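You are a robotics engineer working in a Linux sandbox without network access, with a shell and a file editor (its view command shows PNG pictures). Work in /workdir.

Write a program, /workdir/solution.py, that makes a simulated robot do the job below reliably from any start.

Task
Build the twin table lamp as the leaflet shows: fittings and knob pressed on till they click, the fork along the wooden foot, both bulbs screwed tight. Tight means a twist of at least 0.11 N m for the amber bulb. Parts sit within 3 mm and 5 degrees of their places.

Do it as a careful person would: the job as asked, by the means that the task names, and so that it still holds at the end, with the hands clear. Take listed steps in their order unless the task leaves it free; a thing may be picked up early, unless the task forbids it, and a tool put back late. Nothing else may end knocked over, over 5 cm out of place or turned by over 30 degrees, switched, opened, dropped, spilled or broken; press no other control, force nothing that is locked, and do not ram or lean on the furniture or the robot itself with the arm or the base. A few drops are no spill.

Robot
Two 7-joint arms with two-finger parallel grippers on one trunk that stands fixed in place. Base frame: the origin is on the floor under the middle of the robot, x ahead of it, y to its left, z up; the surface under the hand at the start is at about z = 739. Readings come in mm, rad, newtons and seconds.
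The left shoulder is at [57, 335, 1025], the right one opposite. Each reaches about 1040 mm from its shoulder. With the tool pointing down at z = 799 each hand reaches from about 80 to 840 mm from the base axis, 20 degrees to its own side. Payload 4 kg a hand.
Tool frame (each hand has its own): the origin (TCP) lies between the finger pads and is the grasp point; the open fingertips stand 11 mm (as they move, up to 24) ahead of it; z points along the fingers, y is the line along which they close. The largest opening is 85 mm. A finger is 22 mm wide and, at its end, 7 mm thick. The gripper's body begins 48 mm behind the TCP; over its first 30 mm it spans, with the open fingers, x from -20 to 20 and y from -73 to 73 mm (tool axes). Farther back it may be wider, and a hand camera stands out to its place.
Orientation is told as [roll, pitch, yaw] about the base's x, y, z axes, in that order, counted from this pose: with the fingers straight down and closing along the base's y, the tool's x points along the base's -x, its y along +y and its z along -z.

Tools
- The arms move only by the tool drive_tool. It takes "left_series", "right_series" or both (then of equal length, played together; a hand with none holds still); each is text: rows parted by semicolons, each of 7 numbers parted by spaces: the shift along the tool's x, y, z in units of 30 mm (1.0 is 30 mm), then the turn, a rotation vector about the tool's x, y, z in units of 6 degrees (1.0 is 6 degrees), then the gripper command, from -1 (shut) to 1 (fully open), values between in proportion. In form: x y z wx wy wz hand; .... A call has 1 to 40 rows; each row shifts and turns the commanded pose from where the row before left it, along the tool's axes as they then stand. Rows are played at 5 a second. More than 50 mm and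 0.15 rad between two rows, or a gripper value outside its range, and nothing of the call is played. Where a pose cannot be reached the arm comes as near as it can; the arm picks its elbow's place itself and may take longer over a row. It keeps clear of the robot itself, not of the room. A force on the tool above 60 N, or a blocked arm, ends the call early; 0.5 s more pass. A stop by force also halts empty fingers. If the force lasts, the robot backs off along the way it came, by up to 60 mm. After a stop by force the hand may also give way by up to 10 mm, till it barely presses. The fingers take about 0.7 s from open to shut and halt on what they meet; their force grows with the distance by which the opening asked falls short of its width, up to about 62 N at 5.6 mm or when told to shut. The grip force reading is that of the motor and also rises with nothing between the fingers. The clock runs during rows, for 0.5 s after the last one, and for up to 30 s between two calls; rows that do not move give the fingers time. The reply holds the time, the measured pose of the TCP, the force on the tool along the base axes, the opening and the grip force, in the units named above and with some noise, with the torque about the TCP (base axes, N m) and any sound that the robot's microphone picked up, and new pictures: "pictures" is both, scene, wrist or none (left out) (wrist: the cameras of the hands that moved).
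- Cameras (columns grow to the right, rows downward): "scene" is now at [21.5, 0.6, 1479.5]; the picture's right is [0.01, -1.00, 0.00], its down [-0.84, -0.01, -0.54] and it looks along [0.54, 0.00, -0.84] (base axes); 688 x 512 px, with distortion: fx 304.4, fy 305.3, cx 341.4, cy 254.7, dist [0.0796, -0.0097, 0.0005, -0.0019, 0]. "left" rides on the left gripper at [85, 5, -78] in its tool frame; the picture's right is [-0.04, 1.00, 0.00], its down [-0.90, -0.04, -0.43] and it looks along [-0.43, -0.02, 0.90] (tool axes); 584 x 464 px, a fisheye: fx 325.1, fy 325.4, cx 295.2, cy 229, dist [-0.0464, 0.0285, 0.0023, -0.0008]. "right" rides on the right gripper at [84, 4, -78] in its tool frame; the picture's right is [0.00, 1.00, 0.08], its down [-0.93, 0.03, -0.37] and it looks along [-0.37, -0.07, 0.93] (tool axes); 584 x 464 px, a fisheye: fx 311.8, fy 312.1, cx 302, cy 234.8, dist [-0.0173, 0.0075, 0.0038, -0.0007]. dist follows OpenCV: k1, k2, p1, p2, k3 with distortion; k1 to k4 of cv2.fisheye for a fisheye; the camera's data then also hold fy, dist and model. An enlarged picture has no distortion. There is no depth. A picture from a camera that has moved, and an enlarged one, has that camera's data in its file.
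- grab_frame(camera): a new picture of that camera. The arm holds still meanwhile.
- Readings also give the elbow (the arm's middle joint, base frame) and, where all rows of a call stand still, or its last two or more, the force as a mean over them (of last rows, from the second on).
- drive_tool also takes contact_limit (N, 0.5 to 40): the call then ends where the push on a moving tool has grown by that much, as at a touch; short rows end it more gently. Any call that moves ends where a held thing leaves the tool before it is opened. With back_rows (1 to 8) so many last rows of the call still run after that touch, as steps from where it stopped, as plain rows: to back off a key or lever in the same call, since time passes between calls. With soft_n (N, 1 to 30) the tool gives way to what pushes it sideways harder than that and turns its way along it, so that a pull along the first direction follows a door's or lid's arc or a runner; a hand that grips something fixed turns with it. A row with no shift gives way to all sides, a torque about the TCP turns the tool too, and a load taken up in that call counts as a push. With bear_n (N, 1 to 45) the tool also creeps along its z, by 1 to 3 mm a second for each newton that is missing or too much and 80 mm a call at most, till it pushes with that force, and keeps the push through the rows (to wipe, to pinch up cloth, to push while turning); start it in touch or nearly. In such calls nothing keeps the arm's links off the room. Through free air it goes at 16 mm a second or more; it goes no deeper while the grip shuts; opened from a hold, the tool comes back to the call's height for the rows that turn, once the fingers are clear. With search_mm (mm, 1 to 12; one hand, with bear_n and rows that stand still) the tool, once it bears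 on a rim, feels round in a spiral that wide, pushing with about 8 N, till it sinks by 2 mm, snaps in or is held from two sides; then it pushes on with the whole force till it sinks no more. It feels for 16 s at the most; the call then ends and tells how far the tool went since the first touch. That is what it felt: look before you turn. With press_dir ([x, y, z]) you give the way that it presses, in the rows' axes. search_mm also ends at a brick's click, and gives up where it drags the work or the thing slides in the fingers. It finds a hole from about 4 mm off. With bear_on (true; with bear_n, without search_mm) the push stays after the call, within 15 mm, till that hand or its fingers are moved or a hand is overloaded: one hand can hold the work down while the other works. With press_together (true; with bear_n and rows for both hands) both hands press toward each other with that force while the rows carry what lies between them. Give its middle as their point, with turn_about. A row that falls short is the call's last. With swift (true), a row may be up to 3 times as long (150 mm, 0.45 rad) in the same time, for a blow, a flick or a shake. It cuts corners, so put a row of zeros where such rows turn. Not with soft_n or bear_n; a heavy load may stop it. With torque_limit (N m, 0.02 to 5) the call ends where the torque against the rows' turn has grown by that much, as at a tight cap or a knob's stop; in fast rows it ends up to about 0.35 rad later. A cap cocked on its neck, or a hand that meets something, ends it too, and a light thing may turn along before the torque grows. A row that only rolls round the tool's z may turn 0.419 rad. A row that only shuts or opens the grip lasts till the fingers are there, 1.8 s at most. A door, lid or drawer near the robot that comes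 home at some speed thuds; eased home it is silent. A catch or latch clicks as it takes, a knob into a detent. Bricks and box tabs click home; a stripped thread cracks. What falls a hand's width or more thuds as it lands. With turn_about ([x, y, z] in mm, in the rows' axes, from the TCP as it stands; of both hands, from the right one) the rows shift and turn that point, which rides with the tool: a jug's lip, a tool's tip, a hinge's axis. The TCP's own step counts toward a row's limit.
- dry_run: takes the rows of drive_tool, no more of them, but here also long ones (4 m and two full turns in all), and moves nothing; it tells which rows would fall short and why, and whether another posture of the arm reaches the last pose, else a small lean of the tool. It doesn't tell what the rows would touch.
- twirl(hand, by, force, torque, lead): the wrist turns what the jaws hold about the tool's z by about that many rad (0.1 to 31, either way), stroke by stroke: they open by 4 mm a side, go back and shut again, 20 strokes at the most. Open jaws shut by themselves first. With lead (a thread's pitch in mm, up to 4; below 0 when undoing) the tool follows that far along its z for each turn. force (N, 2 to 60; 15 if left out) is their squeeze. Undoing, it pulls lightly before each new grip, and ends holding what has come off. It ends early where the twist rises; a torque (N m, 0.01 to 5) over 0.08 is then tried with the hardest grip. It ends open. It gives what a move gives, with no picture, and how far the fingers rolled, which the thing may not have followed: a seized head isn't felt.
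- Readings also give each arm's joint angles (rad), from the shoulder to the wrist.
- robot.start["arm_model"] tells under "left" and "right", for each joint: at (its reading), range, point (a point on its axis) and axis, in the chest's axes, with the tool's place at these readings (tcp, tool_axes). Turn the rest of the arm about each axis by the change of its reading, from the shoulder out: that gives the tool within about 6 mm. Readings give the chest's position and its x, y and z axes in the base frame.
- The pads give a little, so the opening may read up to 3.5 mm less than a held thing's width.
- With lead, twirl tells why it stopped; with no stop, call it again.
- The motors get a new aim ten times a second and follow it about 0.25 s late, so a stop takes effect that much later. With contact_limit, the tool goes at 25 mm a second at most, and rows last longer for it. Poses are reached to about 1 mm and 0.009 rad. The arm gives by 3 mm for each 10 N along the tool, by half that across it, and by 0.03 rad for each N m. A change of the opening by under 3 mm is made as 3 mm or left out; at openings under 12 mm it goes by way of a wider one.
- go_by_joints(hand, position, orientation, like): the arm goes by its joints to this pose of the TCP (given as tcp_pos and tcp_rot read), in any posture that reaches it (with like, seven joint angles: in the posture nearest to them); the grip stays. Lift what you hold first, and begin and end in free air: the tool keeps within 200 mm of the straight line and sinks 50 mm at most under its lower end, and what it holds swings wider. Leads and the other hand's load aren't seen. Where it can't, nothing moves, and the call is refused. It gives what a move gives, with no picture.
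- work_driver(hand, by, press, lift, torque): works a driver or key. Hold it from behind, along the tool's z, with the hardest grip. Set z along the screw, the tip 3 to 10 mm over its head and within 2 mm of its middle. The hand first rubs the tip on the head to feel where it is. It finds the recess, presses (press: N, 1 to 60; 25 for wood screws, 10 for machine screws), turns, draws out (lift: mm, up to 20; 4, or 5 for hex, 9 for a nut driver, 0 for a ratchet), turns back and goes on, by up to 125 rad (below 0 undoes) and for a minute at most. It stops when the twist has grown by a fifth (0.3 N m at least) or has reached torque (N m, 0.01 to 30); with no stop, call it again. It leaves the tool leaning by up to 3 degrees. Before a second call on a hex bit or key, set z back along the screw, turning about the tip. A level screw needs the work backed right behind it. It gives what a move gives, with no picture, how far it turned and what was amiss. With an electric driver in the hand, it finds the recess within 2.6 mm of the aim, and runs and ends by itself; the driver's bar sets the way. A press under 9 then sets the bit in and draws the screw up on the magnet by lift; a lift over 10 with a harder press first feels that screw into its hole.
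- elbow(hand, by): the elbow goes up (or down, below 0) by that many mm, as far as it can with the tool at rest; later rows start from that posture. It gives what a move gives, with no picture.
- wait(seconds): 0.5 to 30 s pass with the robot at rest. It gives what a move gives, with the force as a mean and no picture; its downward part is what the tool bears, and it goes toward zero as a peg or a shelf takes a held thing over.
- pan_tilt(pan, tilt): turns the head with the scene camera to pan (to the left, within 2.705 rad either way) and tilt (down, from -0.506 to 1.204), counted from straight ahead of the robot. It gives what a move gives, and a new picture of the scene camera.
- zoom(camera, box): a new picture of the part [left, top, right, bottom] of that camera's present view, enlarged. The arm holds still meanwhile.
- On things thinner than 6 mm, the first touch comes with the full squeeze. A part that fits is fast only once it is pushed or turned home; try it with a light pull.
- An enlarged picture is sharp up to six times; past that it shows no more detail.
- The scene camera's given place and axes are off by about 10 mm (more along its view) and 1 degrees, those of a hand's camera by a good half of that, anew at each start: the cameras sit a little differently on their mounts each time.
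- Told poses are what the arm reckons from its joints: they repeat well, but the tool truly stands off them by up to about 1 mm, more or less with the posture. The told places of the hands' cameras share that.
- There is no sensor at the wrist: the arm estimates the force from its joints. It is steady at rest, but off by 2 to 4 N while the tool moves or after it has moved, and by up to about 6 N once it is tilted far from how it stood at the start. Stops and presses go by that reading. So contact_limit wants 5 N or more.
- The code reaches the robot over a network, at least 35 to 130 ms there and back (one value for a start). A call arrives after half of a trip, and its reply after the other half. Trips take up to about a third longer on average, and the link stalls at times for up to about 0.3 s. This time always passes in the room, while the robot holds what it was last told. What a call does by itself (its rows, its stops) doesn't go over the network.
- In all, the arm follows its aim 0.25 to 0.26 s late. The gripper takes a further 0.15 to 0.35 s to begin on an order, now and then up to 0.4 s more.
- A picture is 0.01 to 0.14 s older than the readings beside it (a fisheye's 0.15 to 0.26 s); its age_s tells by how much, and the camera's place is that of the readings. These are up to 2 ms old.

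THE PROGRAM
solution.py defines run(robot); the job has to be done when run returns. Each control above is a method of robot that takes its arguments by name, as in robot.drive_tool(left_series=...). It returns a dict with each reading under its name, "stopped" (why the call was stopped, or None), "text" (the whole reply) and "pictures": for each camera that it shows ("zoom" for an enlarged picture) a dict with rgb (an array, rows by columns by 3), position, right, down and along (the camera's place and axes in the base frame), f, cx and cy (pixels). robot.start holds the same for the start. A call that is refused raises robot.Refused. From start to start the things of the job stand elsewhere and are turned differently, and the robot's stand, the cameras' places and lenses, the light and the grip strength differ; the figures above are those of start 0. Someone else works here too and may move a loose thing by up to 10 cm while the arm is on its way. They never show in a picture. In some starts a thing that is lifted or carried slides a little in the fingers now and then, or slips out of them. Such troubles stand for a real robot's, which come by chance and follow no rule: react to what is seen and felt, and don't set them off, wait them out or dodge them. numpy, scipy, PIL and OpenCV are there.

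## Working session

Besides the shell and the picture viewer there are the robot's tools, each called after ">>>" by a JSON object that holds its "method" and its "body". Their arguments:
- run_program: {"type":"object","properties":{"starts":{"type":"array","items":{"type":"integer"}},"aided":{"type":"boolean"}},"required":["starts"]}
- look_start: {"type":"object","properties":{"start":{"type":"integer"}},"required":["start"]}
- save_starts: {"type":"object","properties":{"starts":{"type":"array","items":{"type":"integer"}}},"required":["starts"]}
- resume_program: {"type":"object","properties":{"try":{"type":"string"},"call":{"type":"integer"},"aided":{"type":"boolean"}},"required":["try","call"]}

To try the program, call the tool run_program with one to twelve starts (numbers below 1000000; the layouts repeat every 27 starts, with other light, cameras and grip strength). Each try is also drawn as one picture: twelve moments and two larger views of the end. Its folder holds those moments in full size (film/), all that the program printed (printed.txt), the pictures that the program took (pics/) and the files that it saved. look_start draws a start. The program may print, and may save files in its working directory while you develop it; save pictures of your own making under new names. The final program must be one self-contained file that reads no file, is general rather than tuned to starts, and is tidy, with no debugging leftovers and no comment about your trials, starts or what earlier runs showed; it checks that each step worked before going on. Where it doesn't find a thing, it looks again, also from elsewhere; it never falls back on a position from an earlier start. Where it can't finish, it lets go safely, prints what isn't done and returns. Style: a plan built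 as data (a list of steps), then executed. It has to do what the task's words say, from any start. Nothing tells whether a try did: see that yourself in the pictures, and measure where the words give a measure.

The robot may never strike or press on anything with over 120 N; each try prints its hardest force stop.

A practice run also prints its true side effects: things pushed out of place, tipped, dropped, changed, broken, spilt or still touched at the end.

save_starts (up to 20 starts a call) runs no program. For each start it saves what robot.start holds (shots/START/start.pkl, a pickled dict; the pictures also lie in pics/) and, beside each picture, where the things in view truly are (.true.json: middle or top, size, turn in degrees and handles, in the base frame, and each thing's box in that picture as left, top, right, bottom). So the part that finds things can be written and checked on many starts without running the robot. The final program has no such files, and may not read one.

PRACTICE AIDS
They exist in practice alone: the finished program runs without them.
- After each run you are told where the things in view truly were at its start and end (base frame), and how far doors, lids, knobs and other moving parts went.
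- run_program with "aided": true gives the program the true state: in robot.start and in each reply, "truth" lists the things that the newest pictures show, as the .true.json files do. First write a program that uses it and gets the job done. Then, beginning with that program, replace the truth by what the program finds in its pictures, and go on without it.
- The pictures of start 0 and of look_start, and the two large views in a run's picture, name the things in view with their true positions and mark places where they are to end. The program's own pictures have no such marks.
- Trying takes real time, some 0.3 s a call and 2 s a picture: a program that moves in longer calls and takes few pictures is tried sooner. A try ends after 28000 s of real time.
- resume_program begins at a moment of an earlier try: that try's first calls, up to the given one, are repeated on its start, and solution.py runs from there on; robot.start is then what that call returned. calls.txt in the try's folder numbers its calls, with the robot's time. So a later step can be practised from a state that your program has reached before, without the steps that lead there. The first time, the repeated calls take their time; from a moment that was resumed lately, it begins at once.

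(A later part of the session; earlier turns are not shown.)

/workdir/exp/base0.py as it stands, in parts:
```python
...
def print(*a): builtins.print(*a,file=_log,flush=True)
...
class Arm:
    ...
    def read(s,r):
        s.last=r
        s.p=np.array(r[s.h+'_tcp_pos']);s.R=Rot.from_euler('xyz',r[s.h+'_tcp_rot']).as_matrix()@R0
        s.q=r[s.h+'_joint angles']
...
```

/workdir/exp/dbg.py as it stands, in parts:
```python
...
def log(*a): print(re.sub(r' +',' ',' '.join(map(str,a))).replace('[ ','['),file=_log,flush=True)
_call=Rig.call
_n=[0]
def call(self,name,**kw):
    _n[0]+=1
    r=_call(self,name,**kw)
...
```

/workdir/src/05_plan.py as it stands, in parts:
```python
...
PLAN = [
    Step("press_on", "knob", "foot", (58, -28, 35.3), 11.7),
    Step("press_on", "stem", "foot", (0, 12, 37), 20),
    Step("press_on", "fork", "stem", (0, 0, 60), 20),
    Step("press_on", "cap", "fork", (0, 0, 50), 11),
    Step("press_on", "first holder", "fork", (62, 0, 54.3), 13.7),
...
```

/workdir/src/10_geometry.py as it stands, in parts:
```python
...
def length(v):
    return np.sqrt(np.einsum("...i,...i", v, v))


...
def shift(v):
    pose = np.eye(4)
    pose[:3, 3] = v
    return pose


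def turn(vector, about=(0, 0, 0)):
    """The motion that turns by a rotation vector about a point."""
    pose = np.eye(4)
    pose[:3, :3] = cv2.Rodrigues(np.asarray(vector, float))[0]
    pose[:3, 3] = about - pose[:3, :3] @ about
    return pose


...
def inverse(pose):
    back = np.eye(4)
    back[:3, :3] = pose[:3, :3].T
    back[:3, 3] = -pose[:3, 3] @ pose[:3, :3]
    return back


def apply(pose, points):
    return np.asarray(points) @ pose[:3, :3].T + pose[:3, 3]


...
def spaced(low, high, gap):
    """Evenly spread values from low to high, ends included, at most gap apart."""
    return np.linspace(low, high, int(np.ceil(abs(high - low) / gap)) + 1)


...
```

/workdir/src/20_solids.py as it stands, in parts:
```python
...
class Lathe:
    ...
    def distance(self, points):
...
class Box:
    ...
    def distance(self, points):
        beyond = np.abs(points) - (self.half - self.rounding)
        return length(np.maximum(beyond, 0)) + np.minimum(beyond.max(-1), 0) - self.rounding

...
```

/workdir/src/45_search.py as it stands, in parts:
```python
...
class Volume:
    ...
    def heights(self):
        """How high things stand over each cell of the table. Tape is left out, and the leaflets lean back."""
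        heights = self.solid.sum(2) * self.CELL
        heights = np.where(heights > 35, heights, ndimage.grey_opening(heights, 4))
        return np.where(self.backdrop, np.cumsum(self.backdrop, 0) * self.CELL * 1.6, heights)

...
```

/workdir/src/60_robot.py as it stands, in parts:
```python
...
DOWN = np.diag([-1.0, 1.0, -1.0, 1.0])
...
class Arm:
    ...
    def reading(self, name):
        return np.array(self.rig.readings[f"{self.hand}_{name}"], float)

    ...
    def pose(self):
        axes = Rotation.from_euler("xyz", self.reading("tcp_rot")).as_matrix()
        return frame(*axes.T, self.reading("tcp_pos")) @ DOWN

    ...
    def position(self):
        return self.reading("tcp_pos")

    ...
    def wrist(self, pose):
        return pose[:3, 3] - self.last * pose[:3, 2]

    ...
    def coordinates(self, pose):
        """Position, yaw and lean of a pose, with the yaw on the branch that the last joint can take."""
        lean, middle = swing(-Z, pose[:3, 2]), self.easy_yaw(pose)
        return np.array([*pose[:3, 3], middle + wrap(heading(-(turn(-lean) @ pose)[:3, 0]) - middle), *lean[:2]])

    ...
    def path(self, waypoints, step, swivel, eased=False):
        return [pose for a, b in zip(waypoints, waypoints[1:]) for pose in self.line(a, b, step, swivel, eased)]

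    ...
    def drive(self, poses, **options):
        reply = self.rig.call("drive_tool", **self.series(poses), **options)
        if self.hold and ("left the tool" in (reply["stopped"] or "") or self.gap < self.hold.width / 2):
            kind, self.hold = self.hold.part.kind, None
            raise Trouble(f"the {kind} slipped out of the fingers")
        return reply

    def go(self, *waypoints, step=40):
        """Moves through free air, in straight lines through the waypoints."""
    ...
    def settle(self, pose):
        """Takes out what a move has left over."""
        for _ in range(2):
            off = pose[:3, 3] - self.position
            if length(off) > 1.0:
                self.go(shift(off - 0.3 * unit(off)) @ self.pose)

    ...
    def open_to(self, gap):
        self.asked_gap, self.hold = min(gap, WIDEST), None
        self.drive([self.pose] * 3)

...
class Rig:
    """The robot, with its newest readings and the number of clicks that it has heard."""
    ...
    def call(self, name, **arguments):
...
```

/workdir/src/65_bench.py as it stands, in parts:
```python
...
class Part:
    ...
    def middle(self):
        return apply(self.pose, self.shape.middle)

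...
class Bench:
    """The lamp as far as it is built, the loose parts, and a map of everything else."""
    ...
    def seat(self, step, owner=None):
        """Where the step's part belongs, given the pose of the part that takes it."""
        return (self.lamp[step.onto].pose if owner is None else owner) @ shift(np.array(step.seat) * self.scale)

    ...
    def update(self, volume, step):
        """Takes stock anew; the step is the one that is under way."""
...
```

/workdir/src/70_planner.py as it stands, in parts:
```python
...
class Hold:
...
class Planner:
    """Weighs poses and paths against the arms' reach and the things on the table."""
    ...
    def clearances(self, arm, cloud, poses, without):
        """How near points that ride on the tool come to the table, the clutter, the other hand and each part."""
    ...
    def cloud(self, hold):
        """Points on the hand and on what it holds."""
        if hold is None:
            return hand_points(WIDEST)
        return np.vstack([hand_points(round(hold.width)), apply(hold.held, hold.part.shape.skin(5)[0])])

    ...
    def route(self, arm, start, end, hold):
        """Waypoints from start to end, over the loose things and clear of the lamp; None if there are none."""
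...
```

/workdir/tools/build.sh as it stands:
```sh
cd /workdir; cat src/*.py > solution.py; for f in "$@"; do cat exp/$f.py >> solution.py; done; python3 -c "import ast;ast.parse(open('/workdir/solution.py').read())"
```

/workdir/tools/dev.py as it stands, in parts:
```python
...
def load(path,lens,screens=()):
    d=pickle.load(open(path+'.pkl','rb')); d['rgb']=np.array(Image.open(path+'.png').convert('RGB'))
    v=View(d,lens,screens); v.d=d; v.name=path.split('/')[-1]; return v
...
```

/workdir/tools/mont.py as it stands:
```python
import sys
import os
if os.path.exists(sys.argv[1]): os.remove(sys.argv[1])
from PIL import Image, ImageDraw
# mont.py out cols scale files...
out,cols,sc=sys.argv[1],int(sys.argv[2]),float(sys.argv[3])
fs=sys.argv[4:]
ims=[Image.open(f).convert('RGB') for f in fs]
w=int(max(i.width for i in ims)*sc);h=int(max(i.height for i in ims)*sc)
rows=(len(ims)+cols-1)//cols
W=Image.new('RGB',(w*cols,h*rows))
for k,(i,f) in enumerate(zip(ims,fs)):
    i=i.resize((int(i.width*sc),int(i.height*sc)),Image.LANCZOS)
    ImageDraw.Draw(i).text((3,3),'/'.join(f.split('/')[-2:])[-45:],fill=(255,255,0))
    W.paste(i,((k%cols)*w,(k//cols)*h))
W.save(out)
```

```bash
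cd /workdir && awk '/#248 twirl/{p=1} /#265/{p=0} p' runs/015_start33/log.txt | cut -c1-140; ls runs/015_start33/film; f() { grep -v 'dry_run\|^found' | grep -v '^ #[0-9]* [lr] t [^a-z]*gap [^a-z]*$' | cut -c1-${1:-250}; }; echo == 28; awk '/STEP press_on second holder/{p=1} /STEP screw_in first/{p=0} p' runs/015_start28/log.txt | f 170; python tools/mont.py /tmp/m.png 3 0.7 runs/015_start33/v250.png runs/015_start33/v263.png runs/015_start33/v264.png
```

```text
 #248 twirl r {'hand': 'right', 'by': 20, 'force': 20, 'torque': 0.2, 'lead': 2.8} t 754.0 [608.8 -41.4 958.9] F [-1.1 1.8 -0.3] gap 47.9 J 
 #249 r t 757.1 [609.5 -41.7 1020.6] F [-0.1 2.1 -2. ] gap 52.0 J [-0.1 1.6 -0.5] 1311 
fit check_seat bulb [250] d [-1.7 1. -0.1] rot [0.1 -0.1 -0. ] m 0.91
STEP screw_in second bulb call 250 cpu 144
 #251 r t 761.3 [301.2 -481.3 1061.3] F [0.5 2.3 -1. ] gap 52.0 J [0. 1.3 0.8] 1445 
 #252 dry_run r every row is in reach
way 62 right cost 7.7 width 34 lean 45 -36 [730.5 -256.8 767.6] [612.5 65.1 960.8]
 #253 r t 768.1 [718.6 -297. 811.3] F [-0.3 1.8 0.8] gap 45.9 J [-0.8 1.1 2. ] 1216 
fit sight bulb [254] d [3. -4.2 0. ] rot [-0. 0. -8.] m 0.79
 #255 r t 770.5 [719.7 -277.8 790. ] F [-0.2 1. 0.2] gap 45.9 J [-0.9 0.9 2.1] 1228 
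fit sight bulb [256] d [0.7 0.5 -0. ] rot [-0. -0. 0.4] m 0.82
 #257 r {'contact_limit': 8} t 774.4 [730.5 -255.8 767.3] F [0.1 1.9 0.2] gap 45.9 J [-1. 0.9 2.1] 1208 
 #258 r t 776.3 [730.4 -256.3 767.5] F [-1.2 2.2 0.4] gap 32.6 J [-0.9 0.9 2.1] 1209 
 #259 r t 778.5 [730.1 -255.8 799.6] F [-0.8 1.2 -1.6] gap 32.6 J [-0.9 0.9 2. ] 1230 
fit sight_load bulb [260] d [0.3 0.2 0.3] rot [-0. 0.1 0. ] m 0.61
 #261 dry_run r every row is in reach
 #262 r t 787.1 [576.6 106.9 1006.4] F [-0.5 0.5 0.8] gap 32.6 J [-0.8 1.3 -0.7] 1324 
fit sight_load bulb [263] d [-0.2 -0.4 -0.1] rot [-0. 0.4 0. ] m 0.51
fit sight_load bulb [263] d [-1.1 -0.2 2. ] rot [-0. 1.6 0. ] m 0.56
fit sight_seat holder [264] d [-0.6 0.3 0. ] rot [0. 0. 0.] m 0.03
TROUBLE the second holder is not where it was
00_0s.png
01_26s.png
02_75s.png
03_173s.png
04_247s.png
05_335s.png
06_393s.png
07_489s.png
08_613s.png
09_838s.png
10_1057s.png
11_1270s.png
== 28
STEP press_on second holder call 190 cpu 129
way 321 right cost 0.3 width 27 lean 0 0 [502.5 -253.9 793.2] [461.7 -17.5 940.3]
fit sight holder [194] d [-0.2 0.2 0. ] rot [0. 0. 0.] m 0.73
fit sight holder [196] d [-0.4 0.7 0. ] rot [0. 0. 0.] m 0.71
 #197 r {'contact_limit': 8} t 517.0 [502.2 -252.9 793.4] F [-0.7 -0.4 -0.3] gap 38.8 J [0. 0.6 0.1] 1355 
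fit sight_load holder [200] d [0.1 0.1 -1.1] rot [-0.1 0.1 0. ] m 0.70
fit sight_load holder [203] d [-0.1 0.2 -0.5] rot [-0.2 -0.2 -0. ] m 0.73
fit sight_seat fork [204] d [1. 0.6 0.1] rot [0. 0. 0.] m 0.76
fit sight_load holder [206] d [-0. -0.2 -0.2] rot [-0.1 -0.2 -0. ] m 0.78
fit sight_seat fork [204, 207] d [0.8 0.5 0.1] rot [0. 0. 0.] m 0.69
togo 17.5 side [0. -0.1]
 #209 r {'contact_limit': 6} t 532.3 [461.6 -17.4 950.6] F [-0.9 0.7 -1.4] gap 26.9 J [0.1 1.1 0. ] 1383 stopped in row 6 (right hand): TOUCH 
togo 11.9 side [-0.6 -0.6]
 #210 r {'bear_n': 12} t 534.2 [461.3 -17.2 950.2] F [-6.1 -2.8 11.6] gap 26.9 J [0.1 1.1 0. ] 1383 
 #211 r {'bear_n': 1} t 536.1 [461.8 -17.4 950.4] F [-3.3 -0.6 1.1] gap 26.9 J [0.1 1.2 0. ] 1383 
togo 11.7 side [-0.5 -0.5]
fit sight_load holder [215] d [0.1 -0. -0.2] rot [-0.1 -0.2 -0. ] m 0.74
fit sight_seat fork [216] d [1. 0.6 0.1] rot [0. 0. 0.] m 0.77
fit sight_load holder [218] d [-0.1 0.2 -0.1] rot [-0. -0.1 -0. ] m 0.78
fit sight_seat fork [216, 219] d [0.9 0.5 0.1] rot [0. 0. 0.] m 0.68
togo 17.0 side [0.4 -0.5]
 #221 r {'contact_limit': 6} t 547.1 [461.9 -17.4 950.6] F [-1.3 0.3 -0.6] gap 26.9 J [0.1 1.2 0. ] 1382 stopped in row 5 (right hand): TOUCH 
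togo 12.2 side [-0.7 -0.5]
 #222 r {'bear_n': 12} t 549.0 [462.1 -16.9 947.9] F [-4.9 -1.4 12.5] gap 26.9 J [0.1 1.2 0. ] 1381 
 #223 r {'bear_n': 1} t 551.0 [462.5 -17.1 948.3] F [-0.9 1.7 0. ] gap 26.9 J [0.1 1.2 0. ] 1381 
togo 9.9 side [-0. -0.2]
 #224 r {'bear_n': 12} t 552.9 [462.2 -16.9 947.9] F [-5.1 -0.3 11.6] gap 26.9 J [0.1 1.2 0. ] 1381 
 #225 r {'bear_n': 22} t 554.8 [462. -16.5 943.7] F [-5.4 -3.6 20.8] gap 26.9 J [0.1 1.1 0. ] 1380 
 #226 r {'bear_n': 32} t 556.7 [462.3 -15.8 942.4] F [-7.5 -5.4 31.5] gap 26.9 J [0.1 1.1 0. ] 1381 
 #227 r {'bear_n': 45} t 558.7 [461.8 -15.4 939.5] F [-12.2 -6.5 44.8] gap 26.9 J [0.1 1.1 0. ] 1380 
 #228 r {'bear_n': 1} t 560.6 [463.5 -16.1 940.7] F [0.3 2.2 -0.2] gap 26.9 J [0.1 1.1 0. ] 1380 
togo 2.3 side [1.7 -0.3]
fit check_seat holder [231] d [-0.9 -0.7 5.4] rot [-3.3 4. -0. ] m 0.84
TROUBLE the second holder has not clicked home
fit update foot [263, 259] d [0.3 0.4 0.4] rot [0. 0. 0.1] m 0.63
fit follow_fork ? [263, 259] d [0.3 0.3 0.1] rot [0. 0. -0.1] m 0.68
fit update holder [259, 284] d [-0.7 -0.7 3.6] rot [-2.9 3.3 0. ] m 0.74
fit sight holder [287] d [0.5 -0.2 0. ] rot [0. 0. 0.] m 0.79
fit sight holder [289] d [-0.2 -0.2 0.1] rot [0. 0. 0.] m 0.80
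 #290 r {'contact_limit': 8} t 696.7 [463.4 -16.5 944.9] F [-1.7 0.3 -0.9] gap 39.1 J [-0.3 1.2 0.3] 1372 
 #292 r {'bear_n': 12} t 700.6 [463. -16.1 944.9] F [-5.7 -1.9 11.9] gap 26.9 J [-0.3 1.2 0.3] 1372 
 #293 r {'bear_n': 22} t 702.5 [462.6 -16.2 944.4] F [-8.1 -2.7 21.6] gap 26.9 J [-0.3 1.2 0.3] 1372 
 #294 r {'bear_n': 32} t 704.4 [462.3 -16. 944.1] F [-10.8 -4.1 31.5] gap 26.9 J [-0.3 1.2 0.3] 1373 
 #295 r {'bear_n': 45} t 706.3 [462.1 -15.8 935.2] F [-14.8 -5.5 44.5] gap 26.9 J [-0.3 1.2 0.3] 1371 ['heard: snap']
 #296 r {'bear_n': 1} t 708.3 [463.4 -16.3 936.2] F [-2.5 1.5 1.8] gap 26.9 J [-0.3 1.2 0.3] 1370 
togo -5.0 side [-1. 0.2]
fit check_seat holder [299] d [-0.2 -0.8 1.1] rot [-1.7 1.5 0. ] m 0.80
```

View /tmp/m.png

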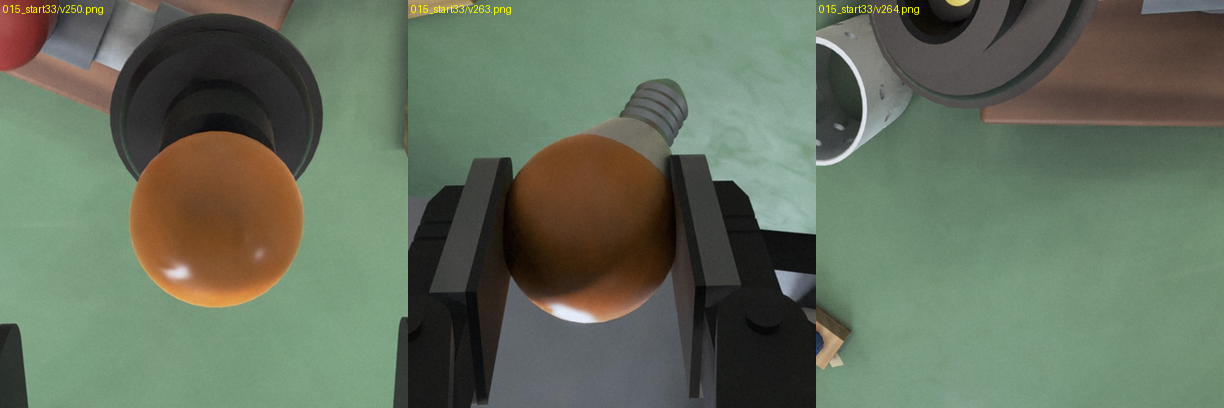

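```bash
cd /workdir && cat > exp/e9.py <<'EOF'


import pickle
np.set_printoptions(precision=3,suppress=True,linewidth=200)
def run(robot):
    s=pickle.load(open('/workdir/shots/0/start.pkl','rb'))
    robot.start.update({k:s[k] for k in ('arm_model','pictures','chest position','chest axes') if k not in robot.start or k=='pictures'})
    rig=Rig(robot);A=rig.arms[0]
    def tr():
        r=robot.grab_frame(camera='scene')
        return [(t['name'][-6:],round(t['centre'][2],1),t.get('turn',t.get('turned'))) for t in r['truth'] if (abs(t['centre'][0]-384)<9 and abs(t['centre'][1]-123)<9) or 'fork' in t['name'] or 'foot' in t['name']]
    print([t for t in robot.grab_frame(camera='scene')['truth'] if 'amber' in t['name']][0])
    print(tr(),A.reading('joint angles'))
    A.go(shift([384.3,123.3,958.6]-A.position)@A.pose)
    A.drive([A.pose@turn(Z*r) for r in spaced(0,-2.5,.14)[1:]])
    A.settle(shift([384.3,123.3,958.6]-A.position)@A.pose)
    print('free',A.reading('wrist_torque'),A.reading('joint angles'))
    for i in range(3):
        A.drive([A.pose@turn(Z*r) for r in spaced(0,.1,.03)[1:]]);print('free',A.reading('wrist_torque'))
    A.open_to(0);print('shut',A.reading('wrist_torque'),A.gap,A.reading('gripper_force'),tr())
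    for by in (.01,.01,.02,.02,.05,.1,.1,.3,.3,.5):
        A.drive([A.pose@turn(Z*r) for r in spaced(0,by,.03)[1:]]);print(by,A.reading('wrist_torque'),A.reading('ft_force'),A.reading('tcp_rot')[2],tr())
    for lim in (.05,.08,.1,.12,.14,.17,.2):
        y=A.reading('tcp_rot')[2]
        r=A.drive([A.pose@turn(Z*r) for r in spaced(0,.25,.02)[1:]],torque_limit=lim);print('lim',lim,A.reading('wrist_torque'),round(A.reading('tcp_rot')[2]-y,3),(r['stopped'] or '')[:60])
        A.open_to(50);A.open_to(0)
    print(tr())
    A.open_to(50);print(A.reading('wrist_torque'),tr())
EOF
sh tools/build.sh e9; sed -n 238,243p runs/015_start27/calls.txt; grep -h "" runs/01[12]_start4/log.txt | grep -i -A2 twirl | cut -c1-260 | tail -30
```

```text
238 626.6 s drive_tool
239 692.8 s twirl
240 695.9 s drive_tool
241 698.5 s drive_tool
242 698.9 s zoom
243 699.4 s zoom
[0.07, 0.15, -0.02] [0.004, 0.003, -0.054] ['stopped', 'text', 'time', 'chest position', 'chest axes', 'head pan, tilt', 'fingers rolled', 'strokes', 'pictures']
  #135 twirl r {'hand': 'right', 'by': 4, 'force': 20, 'torque': 0.14, 'lead': 2.8} t 280.0 [427.0, -88.4, 976.5] F [0.1, -0.3, -0.7] gap 51.9 0.0  ['fingers rolled: 3.997', 'strokes: 3']
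[0.15, 0.17, -0.22] [0.002, -0.009, 2.239] ['stopped', 'text', 'time', 'chest position', 'chest axes', 'head pan, tilt', 'fingers rolled', 'strokes', 'pictures']
  #137 twirl r {'hand': 'right', 'by': 4, 'force': 20, 'torque': 0.14, 'lead': 2.8} t 296.7 [426.6, -88.5, 976.4] F [1.7, 0.3, -0.3] gap 51.6 0.1 the twist at the wrist rose to the torque asked for ['fingers rolled: 1.641', 'strokes: 3', 'stopped: the twist at
[-0.02, 0.39, -0.06] [0.005, -0.005, 1.473] ['stopped', 'text', 'time', 'chest position', 'chest axes', 'head pan, tilt', 'fingers rolled', 'strokes', 'pictures']
  #139  r  t 298.2 [426.6, -88.5, 976.4] F [1.6, 0.4, -0.2] gap 59.7 0.1  
--
  #140 twirl r {'hand': 'right', 'by': 1, 'force': 20, 'torque': 0.12, 'lead': 0.1} t 310.5 [426.8, -88.5, 977.3] F [0.5, -0.1, 0.2] gap 51.9 0.1 the twist at the wrist rose to the torque asked for ['fingers rolled: 0.035', 'strokes: 2', 'stopped: the twist at
      grey pipe fork [489.0, -87.0, 873.0] -179.0 0 {}
      red end cap [489.0, -87.0, 900.0] -77.0 0 {}
--
  #141 twirl r {'hand': 'right', 'by': 1, 'force': 20, 'torque': 0.14, 'lead': 0.1} t 323.1 [426.6, -88.4, 977.6] F [0.9, -0.1, 0.5] gap 51.9 0.1 the twist at the wrist rose to the torque asked for ['fingers rolled: 0.035', 'strokes: 2', 'stopped: the twist at
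      grey pipe fork [489.0, -87.0, 873.0] -179.0 0 {}
      red end cap [489.0, -87.0, 900.0] -77.0 0 {}
--
  #142 twirl r {'hand': 'right', 'by': 1, 'force': 20, 'torque': 0.17, 'lead': 0.1} t 336.0 [426.7, -88.5, 977.7] F [0.8, 1.8, -0.3] gap 51.9 0.1 the twist at the wrist rose to the torque asked for ['fingers rolled: 0.035', 'strokes: 2', 'stopped: the twist at
      grey pipe fork [489.0, -87.0, 873.0] -179.0 0 {}
      red end cap [489.0, -87.0, 900.0] -77.0 0 {}
--
  #143 twirl r {'hand': 'right', 'by': 1, 'force': 20, 'torque': 0.2, 'lead': 0.1} t 349.0 [426.6, -88.3, 978.2] F [0.7, 0.3, -0.9] gap 51.9 0.0 the twist at the wrist rose to the torque asked for ['fingers rolled: 0.035', 'strokes: 2', 'stopped: the twist at 
      grey pipe fork [489.0, -87.0, 873.0] -179.0 0 {}
      red end cap [489.0, -87.0, 900.0] -77.0 0 {}
--
  #144 twirl r {'hand': 'right', 'by': 1, 'force': 20, 'torque': 0.26, 'lead': 0.1} t 361.9 [426.6, -88.5, 978.7] F [0.3, 0.4, -0.5] gap 51.9 0.0 the twist at the wrist rose to the torque asked for ['fingers rolled: 0.157', 'strokes: 2', 'stopped: the twist at
      grey pipe fork [489.0, -87.0, 873.0] -179.0 0 {}
      red end cap [489.0, -87.0, 900.0] -77.0 0 {}
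--
  #145 twirl r {'hand': 'right', 'by': 1, 'force': 20, 'torque': 0.35, 'lead': 0.1} t 377.1 [426.8, -88.5, 978.8] F [-0.2, 0.0, -0.5] gap 51.9 0.1  ['fingers rolled: 0.995', 'strokes: 2']
      grey pipe fork [489.0, -87.0, 873.0] -179.0 0 {}
      red end cap [489.0, -87.0, 900.0] -77.0 0 {}
```

>>> {"method": "resume_program", "body": {"try": "015_start27", "call": 241, "aided": true}}

```text
start 27: the program ran to its end; ended at 770 s after 53 calls; force stops 0; side effects: none; picture: runs/016_start27/film.png
truly, at the start (base frame, mm): wooden lamp foot middle [354.0, 72.0, 766.0], turned 49.0 degrees; drilled pipe shade middle [580.0, 73.0, 772.0], turned -175.0 degrees; drilled pipe shade middle [591.0, 199.0, 772.0], turned 179.0 degrees; black dimmer knob middle [698.0, -43.0, 748.0], turned 87.0 degrees; white stem pipe middle [512.0, 232.0, 777.0], turned -114.0 degrees; grey pipe fork middle [742.0, 101.0, 790.0], turned -73.0 degrees; red end cap middle [654.0, 145.0, 749.0], turned -53.0 degrees; black lamp holder middle [741.0, -167.0, 762.0], turned -96.0 degrees; amber bulb middle [608.0, -259.0, 753.0], turned -73.0 degrees; black lamp holder middle [495.0, -150.0, 762.0], turned 48.0 degrees; amber bulb middle [717.0, -97.0, 753.0], turned -153.0 degrees; opal bulb middle [637.0, 282.0, 770.0], turned -141.0 degrees; white cable gland middle [605.0, 323.0, 759.0], turned -141.0 degrees; blue gland nut middle [574.0, 361.0, 763.0], turned -141.0 degrees; drilled parts block middle [605.0, 323.0, 750.0], turned -141.0 degrees; grey wall plate middle [723.0, 358.0, 788.0], turned -61.0 degrees
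truly, at the end (base frame, mm): wooden lamp foot middle [354.0, 72.0, 766.0], turned 50.0 degrees; drilled pipe shade middle [580.0, 73.0, 772.0], turned -175.0 degrees; drilled pipe shade middle [591.0, 199.0, 772.0], turned 179.0 degrees; black dimmer knob middle [410.0, 96.0, 781.0], turned 147.0 degrees; white stem pipe middle [346.0, 79.0, 812.0], turned -144.0 degrees; grey pipe fork middle [346.0, 79.0, 862.0], turned -131.0 degrees; red end cap middle [346.0, 79.0, 887.0], turned -24.0 degrees; black lamp holder middle [384.0, 123.0, 904.0], turned -4.0 degrees; amber bulb middle [385.0, 123.0, 939.0], turned -2.0 degrees; black lamp holder middle [308.0, 35.0, 904.0], turned -32.0 degrees; amber bulb middle [717.0, -97.0, 753.0], turned -153.0 degrees; opal bulb middle [637.0, 282.0, 770.0], turned -141.0 degrees; white cable gland middle [605.0, 323.0, 759.0], turned -141.0 degrees; blue gland nut middle [574.0, 361.0, 763.0], turned -141.0 degrees; drilled parts block middle [605.0, 323.0, 750.0], turned -141.0 degrees; four-hole block middle [592.0, -121.0, 749.0], turned -58.0 degrees
0.05  0.04  0.16]
free [-0.15  0.02  0.01]
shut [-0.19  0.04 -0.01] 33.1 53.1 [('p foot', 766.0, None), ('e fork', 862.0, None), ('holder', 904.0, None), ('r bulb', 939.0, None)]
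0.01 [-0.14  0.01  0.16] [ 0.5 -0.1 -2.7] 2.056 [('p foot', 766.0, None), ('e fork', 862.0, None), ('holder', 904.0, None), ('r bulb', 939.0, None)]
0.01 [-0.22  0.05  0.26] [ 0.7  0.1 -2.2] 2.044 [('p foot', 766.0, None), ('e fork', 862.0, None), ('holder', 904.0, None), ('r bulb', 939.0, None)]
0.02 [-0.07 -0.08  0.31] [ 0.3 -0.1 -2.1] 2.025 [('p foot', 766.0, None), ('e fork', 862.0, None), ('holder', 904.0, None), ('r bulb', 939.0, None)]
0.02 [-0.14 -0.02  0.16] [ 0.6 -0.4 -2.5] 2.004 [('p foot', 766.0, None), ('e fork', 862.0, None), ('holder', 904.0, None), ('r bulb', 939.0, None)]
0.05 [0.08 0.01 0.09] [ 0.6  0.  -3.1] 1.956 [('p foot', 766.0, None), ('e fork', 862.0, None), ('holder', 904.0, None), ('r bulb', 939.0, None)]
0.1 [ 0.07 -0.08  0.15] [ 0.5 -0.8 -2.7] 1.852 [('p foot', 766.0, None), ('e fork', 862.0, None), ('holder', 904.0, None), ('r bulb', 939.0, None)]
0.1 [ 0.23 -0.03  0.01] [ 0.1 -1.3 -2.5] 1.758 [('p foot', 766.0, None), ('e fork', 862.0, None), ('holder', 904.0, None), ('r bulb', 939.0, None)]
0.3 [ 0.02 -0.06  0.21] [ 0.4  0.2 -0.5] 1.457 [('p foot', 766.0, None), ('e fork', 862.0, None), ('holder', 904.0, None), ('r bulb', 939.0, None)]
0.3 [-0.1  -0.11  0.17] [-0.2 -0.6 -0.8] 1.155 [('p foot', 766.0, None), ('e fork', 862.0, None), ('holder', 904.0, None), ('r bulb', 939.0, None)]
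0.5 [ 0.04 -0.11 -0.16] [-0.3 -0.6 -0.4] 0.653 [('p foot', 766.0, None), ('e fork', 862.0, None), ('holder', 904.0, None), ('r bulb', 939.0, None)]
lim 0.05 [-0.08 -0.1  -0.14] -0.014 stopped in row 3 (left hand): the torque grew by the amount 
lim 0.08 [-0.15 -0.09  0.01] -0.029 stopped in row 3 (left hand): the torque grew by the amount 
lim 0.1 [ 0.08 -0.33 -0.04] -0.058 stopped in row 4 (left hand): the torque grew by the amount 
lim 0.12 [ 0.01 -0.17  0.09] -0.075 stopped in row 5 (left hand): the torque grew by the amount 
lim 0.14 [ 0.03 -0.24  0.14] -0.023 stopped in row 3 (left hand): the torque grew by the amount 
lim 0.17 [-0.01 -0.03  0.03] -0.248 
lim 0.2 [ 0.01 -0.05  0.11] -0.115 stopped in row 7 (left hand): the torque grew by the amount 
[('p foot', 766.0, None), ('e fork', 862.0, None), ('holder', 904.0, None), ('r bulb', 939.0, None)]
[-0.02 -0.02  0.1 ] [('p foot', 766.0, None), ('e fork', 862.0, None), ('holder', 904.0, None), ('r bulb', 939.0, None)]
```

```bash
cd /workdir && head -3 runs/016_start27/printed.txt | cut -c1-600; cat > tools/snaps.py <<'EOF'
import sys,re
for d in sys.argv[1:]:
    try: L=open(d+'/log.txt').read().split('\n')
    except: continue
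    out=[];cur=None
    for l in L:
        if l.startswith('STEP'): cur=[' '.join(l.split(' call')[0].split()[2:]).replace('first ','1').replace('second ','2')];out.append(cur)
        elif l.startswith('togo'): cur.append('<'+l.split()[1]+'>')
        elif 'bear_n' in l or 'heard' in l:
            n=re.search(r"bear_n': (\d+)",l);n=n[1] if n else 'feel'
            if n!='1' or 'heard' in l: cur.append(n+('S' if 'search' in l else '')+('*' if 'snap' in l else '!' if 'heard' in l else ''))
    print(d.split('_')[-1],' | '.join(' '.join(c[:1]+c[2:]) for c in out if len(c)>1))
EOF
python tools/snaps.py runs/014* runs/015*
```

```text
{'name': 'amber bulb', 'centre': [384.0, 125.0, 939.0], 'size': [34.0, 34.0, 54.0], 'yaw': 111.0, 'tilt': 2, 'foot_top_z': [911.0, 967.0]}
[('p foot', 766.0, None), ('e fork', 862.0, None), ('holder', 904.0, None), ('r bulb', 939.0, None)] [-0.328  0.623 -1.468  1.67   0.62   1.433  2.059]
free [ 0.05 -0.01  0.24] [ 0.021  0.37  -0.716  1.806  0.26   1.072 -0.049]
start4 knob <-0.7> 12 22* <-1.8> | stem <1.9> 12* <0.4> | fork <1.1> 12* <-0.0> | cap <9.0> 9S* <-0.6> 12 <-0.6> 12 22 32 45 <-4.0> | 1holder <10.5> 12 22 32* <-0.2> | 2holder <9.3> 12 22 32* <-0.3> | 1bulb <6.4> | 2bulb <7.7> | 1shade <-0.3> | 2shade <-0.6>
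start27 knob <-0.2> 12* <-1.4> | stem <16.1> 12 22 32* <-0.9> | fork <1.8> 12 22* <0.6> | cap <1.2> 12 22* <-0.2> | 1holder <3.3> 12* <-0.6> | 2holder <4.2> 12* <0.3> | 1bulb <5.7>
start28 knob <0.9> 12 22 32 45 <-5.3> | stem <2.0> 12 22 32* <0.6> | fork <0.3> 12* <-0.7> | cap <0.6> 12 22 32* <-4.9> | 1holder <9.3> 12 22 32 45* <-4.3> | 2holder <11.9> 12 <11.7> <17.0> <12.2> 12 <9.9> 12 22 32 45 <2.3> 12 22 32 45* <-5.0> | 1bulb <6.3> | 2bulb <4.2> | 1shade <-0.7> | 2shade <-0.5>
start29 knob <0.0> 12 22* <-1.0> | stem <16.9> 12 <17.1> <23.4> <16.6> 12 <17.4> 9S <1.1> 12 22 32 45* <-0.4> | fork <1.3> 12 22 32* <0.3> | cap <0.9> 12 22* <-0.7> | 1holder <10.1> 12 22 32* <-0.6> | 2holder <10.5> 12 <10.5> <16.9> <10.1> 12 22 32* <-0.1> | 1bulb <6.4>
start30 
start32 knob <0.3> 12* <-0.5> | stem <2.7> 12 22* <1.2> | fork <0.3> 12* <-0.8>
start33 knob <0.2> 12 22 32* <-0.7> | stem <1.0> 12 22 32 45* <0.1> | fork <18.7> 12 <4.1> 12* <2.1> | cap <8.8> 12 <0.8> 12 22* <-0.2> | 1holder <10.4> 12 <5.9> 12 22 32* <-0.3> | 2holder <8.8> 12 22 32* <-0.3> | 1bulb <5.8> | 2bulb <9.7>
start34 
start35 
start36 
start37 
start38 
start58 
```

```bash
cd /workdir && grep -h -E "twirl|amber bulb \[4|holder \[42" runs/012_start4/log.txt runs/011_start4/log.txt | cut -c1-100 | tail -42; cat > solution.py <<'EOF'
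def run(robot):
    print([t for t in robot.grab_frame(camera='scene')['truth'] if 'foot' in t['name']])
EOF
```

```text
      black lamp holder [427.0, -88.0, 917.0] 132.0 0 {}
      amber bulb [427.0, -88.0, 954.0] 90.0 0 {}
  #140 twirl r {'hand': 'right', 'by': 1, 'force': 20, 'torque': 0.12, 'lead': 0.1} t 310.5 [426.8, 
      black lamp holder [427.0, -88.0, 917.0] 124.0 0 {}
      amber bulb [427.0, -89.0, 954.0] 82.0 0 {}
  #141 twirl r {'hand': 'right', 'by': 1, 'force': 20, 'torque': 0.14, 'lead': 0.1} t 323.1 [426.6, 
      black lamp holder [427.0, -88.0, 917.0] 115.0 1 {}
      amber bulb [426.0, -89.0, 954.0] 74.0 1 {}
  #142 twirl r {'hand': 'right', 'by': 1, 'force': 20, 'torque': 0.17, 'lead': 0.1} t 336.0 [426.7, 
      black lamp holder [427.0, -88.0, 917.0] 106.0 1 {}
      amber bulb [426.0, -89.0, 954.0] 65.0 1 {}
  #143 twirl r {'hand': 'right', 'by': 1, 'force': 20, 'torque': 0.2, 'lead': 0.1} t 349.0 [426.6, -
      black lamp holder [426.0, -88.0, 917.0] 94.0 1 {}
      amber bulb [426.0, -89.0, 954.0] 56.0 1 {}
  #144 twirl r {'hand': 'right', 'by': 1, 'force': 20, 'torque': 0.26, 'lead': 0.1} t 361.9 [426.6, 
      black lamp holder [426.0, -88.0, 917.0] 79.0 1 {}
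      amber bulb [426.0, -89.0, 954.0] 40.0 1 {}
  #145 twirl r {'hand': 'right', 'by': 1, 'force': 20, 'torque': 0.35, 'lead': 0.1} t 377.1 [426.8, 
      black lamp holder [426.0, -88.0, 917.0] 26.0 1 {}
      amber bulb [426.0, -88.0, 954.0] -16.0 1 {}
      black lamp holder [427.0, -88.0, 917.0] 27.0 0 {}
      amber bulb [427.0, -88.0, 954.0] -16.0 0 {}
  #131 twirl r {'hand': 'right', 'by': 4, 'force': 20, 'torque': 0.14, 'lead': 2.8} t 225.7 [427.6, 
  #133 twirl r {'hand': 'right', 'by': 4, 'force': 20, 'torque': 0.14, 'lead': 2.8} t 248.5 [426.3, 
  #135 twirl r {'hand': 'right', 'by': 4, 'force': 20, 'torque': 0.14, 'lead': 2.8} t 280.0 [427.0, 
  #137 twirl r {'hand': 'right', 'by': 4, 'force': 20, 'torque': 0.14, 'lead': 2.8} t 296.7 [426.6, 
```

>>> {"method": "resume_program", "body": {"try": "015_start33", "call": 261, "aided": true}}

```text
start 33: the program ran to its end; ended at 780 s after 1 calls; force stops 0; side effects: tl bulb1 is still touched; picture: runs/017_start33/film.png
truly, at the start (base frame, mm): wooden lamp foot middle [597.0, 17.0, 767.0], turned -91.0 degrees; drilled pipe shade middle [660.0, 168.0, 773.0], turned 96.0 degrees; drilled pipe shade middle [763.0, 199.0, 773.0], turned 47.0 degrees; black dimmer knob middle [734.0, -77.0, 749.0], turned 139.0 degrees; white stem pipe middle [467.0, 147.0, 778.0], turned -131.0 degrees; grey pipe fork middle [745.0, 79.0, 785.0], turned 151.0 degrees; red end cap middle [630.0, 276.0, 750.0], turned -141.0 degrees; black lamp holder middle [456.0, 64.0, 763.0], turned 180.0 degrees; amber bulb middle [411.0, -11.0, 754.0], turned 162.0 degrees; black lamp holder middle [601.0, -280.0, 763.0], turned -39.0 degrees; amber bulb middle [741.0, -241.0, 754.0], turned 6.0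 degrees; four-hole block middle [591.0, -174.0, 750.0], turned -92.0 degrees; blue gland nut middle [530.0, 289.0, 764.0], turned -60.0 degrees; white cable gland middle [572.0, 314.0, 760.0], turned -60.0 degrees; drilled parts block middle [572.0, 314.0, 752.0], turned -60.0 degrees; opal bulb middle [616.0, 340.0, 771.0], turned -60.0 degrees
truly, at the end (base frame, mm): wooden lamp foot middle [623.0, 17.0, 767.0], turned -117.0 degrees; drilled pipe shade middle [660.0, 168.0, 773.0], turned 96.0 degrees; drilled pipe shade middle [763.0, 199.0, 773.0], turned 47.0 degrees; black dimmer knob middle [576.0, -20.0, 782.0], turned 128.0 degrees; white stem pipe middle [633.0, 12.0, 813.0], turned -156.0 degrees; grey pipe fork middle [633.0, 12.0, 863.0], turned 63.0 degrees; red end cap middle [633.0, 12.0, 888.0], turned -31.0 degrees; black lamp holder middle [607.0, -40.0, 905.0], turned 126.0 degrees; amber bulb middle [607.0, -41.0, 940.0], turned -157.0 degrees; black lamp holder middle [659.0, 64.0, 905.0], turned -20.0 degrees; amber bulb middle [742.0, -240.0, 786.0], turned 8.0 degrees; four-hole block middle [591.0, -174.0, 750.0], turned -92.0 degrees; table lamp leaflet middle [887.0, -68.0, 864.0], turned -88.0 degrees; peg block middle [740.0, 58.0, 759.0], turned -91.0 degrees; cream lamp holder middle [570.0, 402.0, 759.0], turned -119.0 degrees; blue gland nut middle [530.0, 289.0, 764.0], turned -60.0 degrees
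[{'name': 'wooden lamp foot', 'centre': [623.0, 17.0, 767.0], 'size': [168.0, 103.0, 53.0], 'yaw': -117.0, 'tilt': 0, 'foot_top_z': [741.0, 794.0]}]
```

```bash
cd /workdir && cat tools/dev.py; cat > tools/off.py <<'EOF'
# offline bench / planner from a run's pickles (exec after dev.py)
import glob
class FakeRobot:
    class Refused(Exception): pass
    def __init__(s,n): s.start=pickle.load(open(f'/workdir/shots/{n%27 if n%27<12 else 0}/start.pkl','rb'))
    def dry_run(s,**k): return {'text':'every row is in reach'}
def offline(run,which=0,upto=None):
    rig=Rig(FakeRobot(int(run.split('start')[1])))
    b=pickle.load(open(sorted(glob.glob(run+'/bench*.pkl'))[which],'rb'))
    B=Bench(b['lamp']['foot'][1],b['scale']);B.table=b['table']
    B.lamp={k:Part(kind,B.shapes[kind],p) for k,(kind,p) in b['lamp'].items()}
    B.loose=[Part(kind,B.shapes[kind],p) for kind,p in b['loose']]
    B.corner=np.array([200,-700,B.table+2.5]);B.heights=b['heights']*5.
    free=(np.arange(64)+0.5)*5>B.heights[...,None]
    B.clutter=(ndimage.distance_transform_edt(free).astype(np.float32)-0.5)*5
    for a in rig.arms: setpose(a,a.parking)
    return rig,B,Planner(rig,B)
def setpose(a,p):
    a.rig.readings[a.hand+'_tcp_pos']=p[:3,3];a.rig.readings[a.hand+'_tcp_rot']=Rotation.from_matrix((p@DOWN)[:3,:3]).as_euler('xyz')
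def tool_at(run,n): return pickle.load(open(f'{run}/v{n:03d}.pkl','rb'))['tool']
EOF
cat > exp/r1.py <<'EOF'
exec(open('/workdir/tools/dev.py').read());exec(open('/workdir/tools/off.py').read())
run='runs/015_start33';rig,B,P=offline(run)
sc,fits=pickle.load(open(run+'/fits.pkl','rb'))
for st in PLAN[:7]:
    s=B.seat(st)
    if st.kind=='fork': s=shift(s[:3,3])@turn(Z*np.radians(-91))
    B.lamp[st.name]=Part(st.kind,B.shapes[st.kind],s)
print({k:p.middle.round() for k,p in B.lamp.items()})
B.loose=[p for p in B.loose if p.kind=='shade']
A=rig.arms[1];a,b=tool_at(run,260),tool_at(run,263)
pose=[f for f in fits if f[2]==[260]][-1][4];part=Part('bulb',B.shapes['bulb'],pose);hold=Hold(part,inverse(a)@pose,34)
w=P.route(A,a,b,hold);print([x[:3,3].round() for x in w])
cl=P.cloud(hold)
for p in A.path([a,*w],25,.2):
    pts=apply(p,cl);d=B.lamp['first bulb'].shape.distance(apply(inverse(B.lamp['first bulb'].pose),pts))
    print(p[:3,3].round(),A.coordinates(p)[3:].round(2),'wrist',A.wrist(p).round(),round(d.min()),cl[d.argmin()].round(),P.clearances(A,cl,[p],part).min().round())
EOF
OMP_NUM_THREADS=1 python exp/r1.py
```

```text
import glob,pickle,sys,os,time
import numpy as np
from PIL import Image
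np.set_printoptions(precision=2,suppress=True,linewidth=200)
for f in sorted(glob.glob('/workdir/src/*.py')): exec(compile(open(f).read(),f,'exec'))
def load(path,lens,screens=()):
    d=pickle.load(open(path+'.pkl','rb')); d['rgb']=np.array(Image.open(path+'.png').convert('RGB'))
    v=View(d,lens,screens); v.d=d; v.name=path.split('/')[-1]; return v
def overlay(v,items,k=1,crop=None):
    im=cv2.resize(v.rgb,None,fx=k,fy=k,interpolation=cv2.INTER_CUBIC)
    for i,(s,T) in enumerate(items):
        p=seen_outline(s,T,v,items[:i]+items[i+1:])[0]
        for u in (v.project(p)+.5)*k-.5: cv2.circle(im,(int(u[0]*16),int(u[1]*16)),14,(255,0,255),-1,cv2.LINE_AA,4)
    return im
def mont(ims,cols,size=None,out='/tmp/m.png'):
    if size: ims=[cv2.resize(i,None,fx=size/max(i.shape[:2]),fy=size/max(i.shape[:2]),interpolation=cv2.INTER_AREA) for i in ims]
    h=max(i.shape[0] for i in ims);w=max(i.shape[1] for i in ims)
    W=np.zeros((h*((len(ims)+cols-1)//cols),w*cols,3),np.uint8)
    for k,i in enumerate(ims): W[k//cols*h:k//cols*h+i.shape[0],k%cols*w:k%cols*w+i.shape[1]]=i
    Image.fromarray(W).save(out)
def rect(v,o,ax,ay,xr,yr,k,step=5):
    xs=np.arange(xr[0],xr[1],1/k);ys=np.arange(yr[1],yr[0],-1/k)
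    P=o+xs[None,:,None]*np.array(ax)+ys[:,None,None]*np.array(ay)
    im=sample(v.rgb,v.project(P)).copy(); im=(255*(im/255.)**.6).astype(np.uint8); g=im.copy()
    for x in range(int(np.ceil(xr[0]/step))*step,int(xr[1]),step):
        u=int(round((x-xr[0])*k));cv2.line(g,(u,0),(u,9999),(0,0,255),1)
        if x%(2*step)==0: [cv2.putText(q,str(x),(u-8,12),0,.4,(255,0,0),1) for q in (im,g)]
    for y in range(int(np.ceil(yr[0]/step))*step,int(yr[1]),step):
        u=int(round((yr[1]-y)*k));cv2.line(g,(0,u),(9999,u),(0,0,255),1)
        if y%(2*step)==0: [cv2.putText(q,str(y),(0,u+4),0,.4,(255,0,0),1) for q in (im,g)]
    return cv2.addWeighted(im,.7,g,.3,0)
if os.path.exists('/tmp/m.png'): os.remove('/tmp/m.png')
def survey_data(k,run='013'):
    d=f'/workdir/runs/{run}_start{k}';L={'left':Lens(),'right':Lens()};V=[]
    for f in sorted(glob.glob(d+'/v*.pkl')):
        p=pickle.load(open(f,'rb'));V.append(load(f[:-4],L[p['camera']],[(finger_shape(round(p['gap'])),p['tool'])]))
    T=pickle.load(open(d+'/truth.pkl','rb')) if os.path.exists(d+'/truth.pkl') else None
    return V,L,T
KIND={'wooden lamp foot':'foot','drilled pipe shade':'shade','black dimmer knob':'knob','white stem pipe':'stem','grey pipe fork':'fork','red end cap':'cap','black lamp holder':'holder','amber bulb':'bulb'}
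STARTS=[0,1,2,3,31,5,6,7,8,9,10,11]
def calibrated(k):
    V,L,T=survey_data(k);foot,s,L['left'].fix,L['right'].fix=pickle.load(open('/workdir/exp/cal.pkl','rb'))[k]
    return V,T,foot,s
def tinted(k):
    V,T,foot,s=calibrated(k)
    G=grid(spaced(280,760,15),spaced(-450,450,15),[foot[2,3]])
    for L in {v.lens for v in V}:
        L.table_tint=np.median(np.vstack([sample(v.tint,v.project(G[in_sight(G,v,[])])) for v in V if v.lens is L]),0)[:2]
    return V,T,foot,{n:v.scaled(s) for n,v in SHAPES.items()}
{'foot': array([598.,  17., 769.]), 'knob': array([571., -37., 782.]), 'stem': array([609.,  16., 812.]), 'fork': array([609.,  16., 863.]), 'cap': array([609.,  16., 887.]), 'first holder': array([608., -41., 904.]), 'second holder': array([610.,  74., 904.]), 'first bulb': array([608., -41., 938.])}
[array([ 730., -256., 1022.]), array([ 577.,  107., 1044.]), array([ 577.,  107., 1006.])]
[ 730. -256.  824.] [-1.97  0.72 -0.3 ] wrist [ 645. -457. 1044.] 176 [ 98. -20. -67.] 30.0
[ 730. -256.  849.] [-1.97  0.72 -0.3 ] wrist [ 645. -457. 1069.] 176 [ 98. -20. -67.] 30.0
[ 730. -256.  874.] [-1.97  0.72 -0.3 ] wrist [ 645. -457. 1093.] 176 [  8. -31.  18.] 30.0
[ 730. -256.  899.] [-1.97  0.72 -0.3 ] wrist [ 645. -457. 1118.] 174 [  8. -31.  18.] 30.0
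[ 730. -256.  923.] [-1.97  0.72 -0.3 ] wrist [ 645. -457. 1143.] 173 [  8. -31.  18.] 30.0
[ 730. -256.  948.] [-1.97  0.72 -0.3 ] wrist [ 645. -457. 1168.] 171 [  8. -31.  18.] 30.0
[ 730. -256.  973.] [-1.97  0.72 -0.3 ] wrist [ 645. -457. 1193.] 171 [  8. -31.  18.] 30.0
[ 730. -256.  998.] [-1.97  0.72 -0.3 ] wrist [ 645. -457. 1217.] 173 [  8. -31.  18.] 30.0
[ 730. -256. 1022.] [-1.97  0.72 -0.3 ] wrist [ 645. -457. 1242.] 176 [  8. -31.  18.] 30.0
[ 721. -233. 1024.] [-2.07  0.71 -0.28] wrist [ 642. -433. 1247.] 153 [  8. -31.  18.] 30.0
[ 711. -210. 1025.] [-2.17  0.71 -0.26] wrist [ 639. -409. 1251.] 131 [  8. -31.  18.] 30.0
[ 701. -188. 1026.] [-2.28  0.7  -0.23] wrist [ 636. -386. 1255.] 110 [  0. -31.  18.] 30.0
[ 692. -165. 1028.] [-2.38  0.7  -0.21] wrist [ 633. -362. 1259.] 90 [-11. -24.  23.] 30.0
[ 682. -142. 1029.] [-2.49  0.69 -0.18] wrist [ 631. -338. 1263.] 71 [-11. -24.  23.] 30.0
[ 673. -120. 1031.] [-2.59  0.68 -0.16] wrist [ 628. -314. 1267.] 59 [-11. -24.  23.] 30.0
[ 663.  -97. 1032.] [-2.7   0.68 -0.13] wrist [ 625. -290. 1271.] 51 [-12.  -1.  26.] 30.0
[ 653.  -74. 1033.] [-2.8   0.67 -0.11] wrist [ 622. -266. 1274.] 42 [-6.  6. 30.] 30.0
[ 644.  -52. 1035.] [-2.91  0.66 -0.08] wrist [ 620. -242. 1277.] 35 [ 5. 16. 42.] 30.0
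[ 634.  -29. 1036.] [-3.01  0.66 -0.06] wrist [ 617. -218. 1280.] 30 [-11.  24.  23.] 30.0
[ 625.   -6. 1037.] [-3.12  0.65 -0.03] wrist [ 615. -194. 1283.] 33 [-8. 31. 18.] 30.0
[ 615.   16. 1039.] [-3.22  0.64 -0.01] wrist [ 612. -170. 1286.] 40 [ 0. 31. 18.] 30.0
[ 605.   39. 1040.] [-3.33  0.64  0.01] wrist [ 609. -146. 1289.] 51 [ 8. 31. 18.] 30.0
[ 596.   62. 1041.] [-3.43  0.63  0.04] wrist [ 607. -121. 1291.] 61 [ 13.  46. -20.] 30.0
[ 586.   84. 1043.] [-3.54  0.63  0.06] wrist [ 604.  -97. 1293.] 76 [ 10.  50. -25.] 30.0
[ 577.  107. 1044.] [-3.64  0.62  0.09] wrist [ 602.  -73. 1295.] 89 [ 98.  20. -67.] 30.0
[ 577.  107. 1025.] [-3.64  0.62  0.09] wrist [ 602.  -73. 1276.] 74 [ 98.  20. -67.] 30.0
[ 577.  107. 1006.] [-3.64  0.62  0.09] wrist [ 602.  -73. 1257.] 62 [ 98.  20. -67.] 30.0
```

```bash
cd /workdir && grep "found foot" runs/015_start33/log.txt; cat > exp/e10.py <<'EOF'


import pickle
np.set_printoptions(precision=3,suppress=True,linewidth=200)
def run(robot):
    s=pickle.load(open('/workdir/shots/0/start.pkl','rb'))
    robot.start.update({k:s[k] for k in ('arm_model','pictures','chest position','chest axes') if k not in robot.start or k=='pictures'})
    rig=Rig(robot);A=min(rig.arms,key=lambda a:a.position[2]);P=A.position
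    def tr():
        r=robot.grab_frame(camera='scene')
        return [(t['name'][-4:],t['centre'][2],t['yaw']) for t in r['truth'] if length(np.array(t['centre'])[:2]-P[:2])<12 or 'fork' in t['name'] or 'foot' in t['name']]
    print(tr())
    for kw in (dict(by=17,force=10,torque=.06,lead=2.8),dict(by=.1,force=10,torque=.16,lead=.1),dict(by=.2,force=10,torque=.16,lead=.1),dict(by=.2,force=60,torque=.16,lead=.1),dict(by=.4,force=10,torque=.13,lead=.1)):
        r=rig.call('twirl',hand=A.hand,**kw);print(list(kw.values()),r['time'],r['fingers rolled'],r['strokes'],r['stopped'],tr())
    A.open_to(0)
    for lim in (.16,.16):
        y=A.reading('tcp_rot')[2]
        r=A.drive([A.pose@turn(Z*r) for r in spaced(0,.2,.01)[1:]],torque_limit=lim);print('lim',lim,A.reading('wrist_torque')[2],round(A.reading('tcp_rot')[2]-y,3),bool(r['stopped']),tr())
    print([robot.wait(seconds=2)[A.hand+'_wrist_torque'][2] for _ in range(6)])
    A.open_to(50);print([robot.wait(seconds=2)[A.hand+'_wrist_torque'][2] for _ in range(6)])
EOF
sh tools/build.sh e10
```

```text
found foot [624. 15.6 769.1] 0 0.40
```

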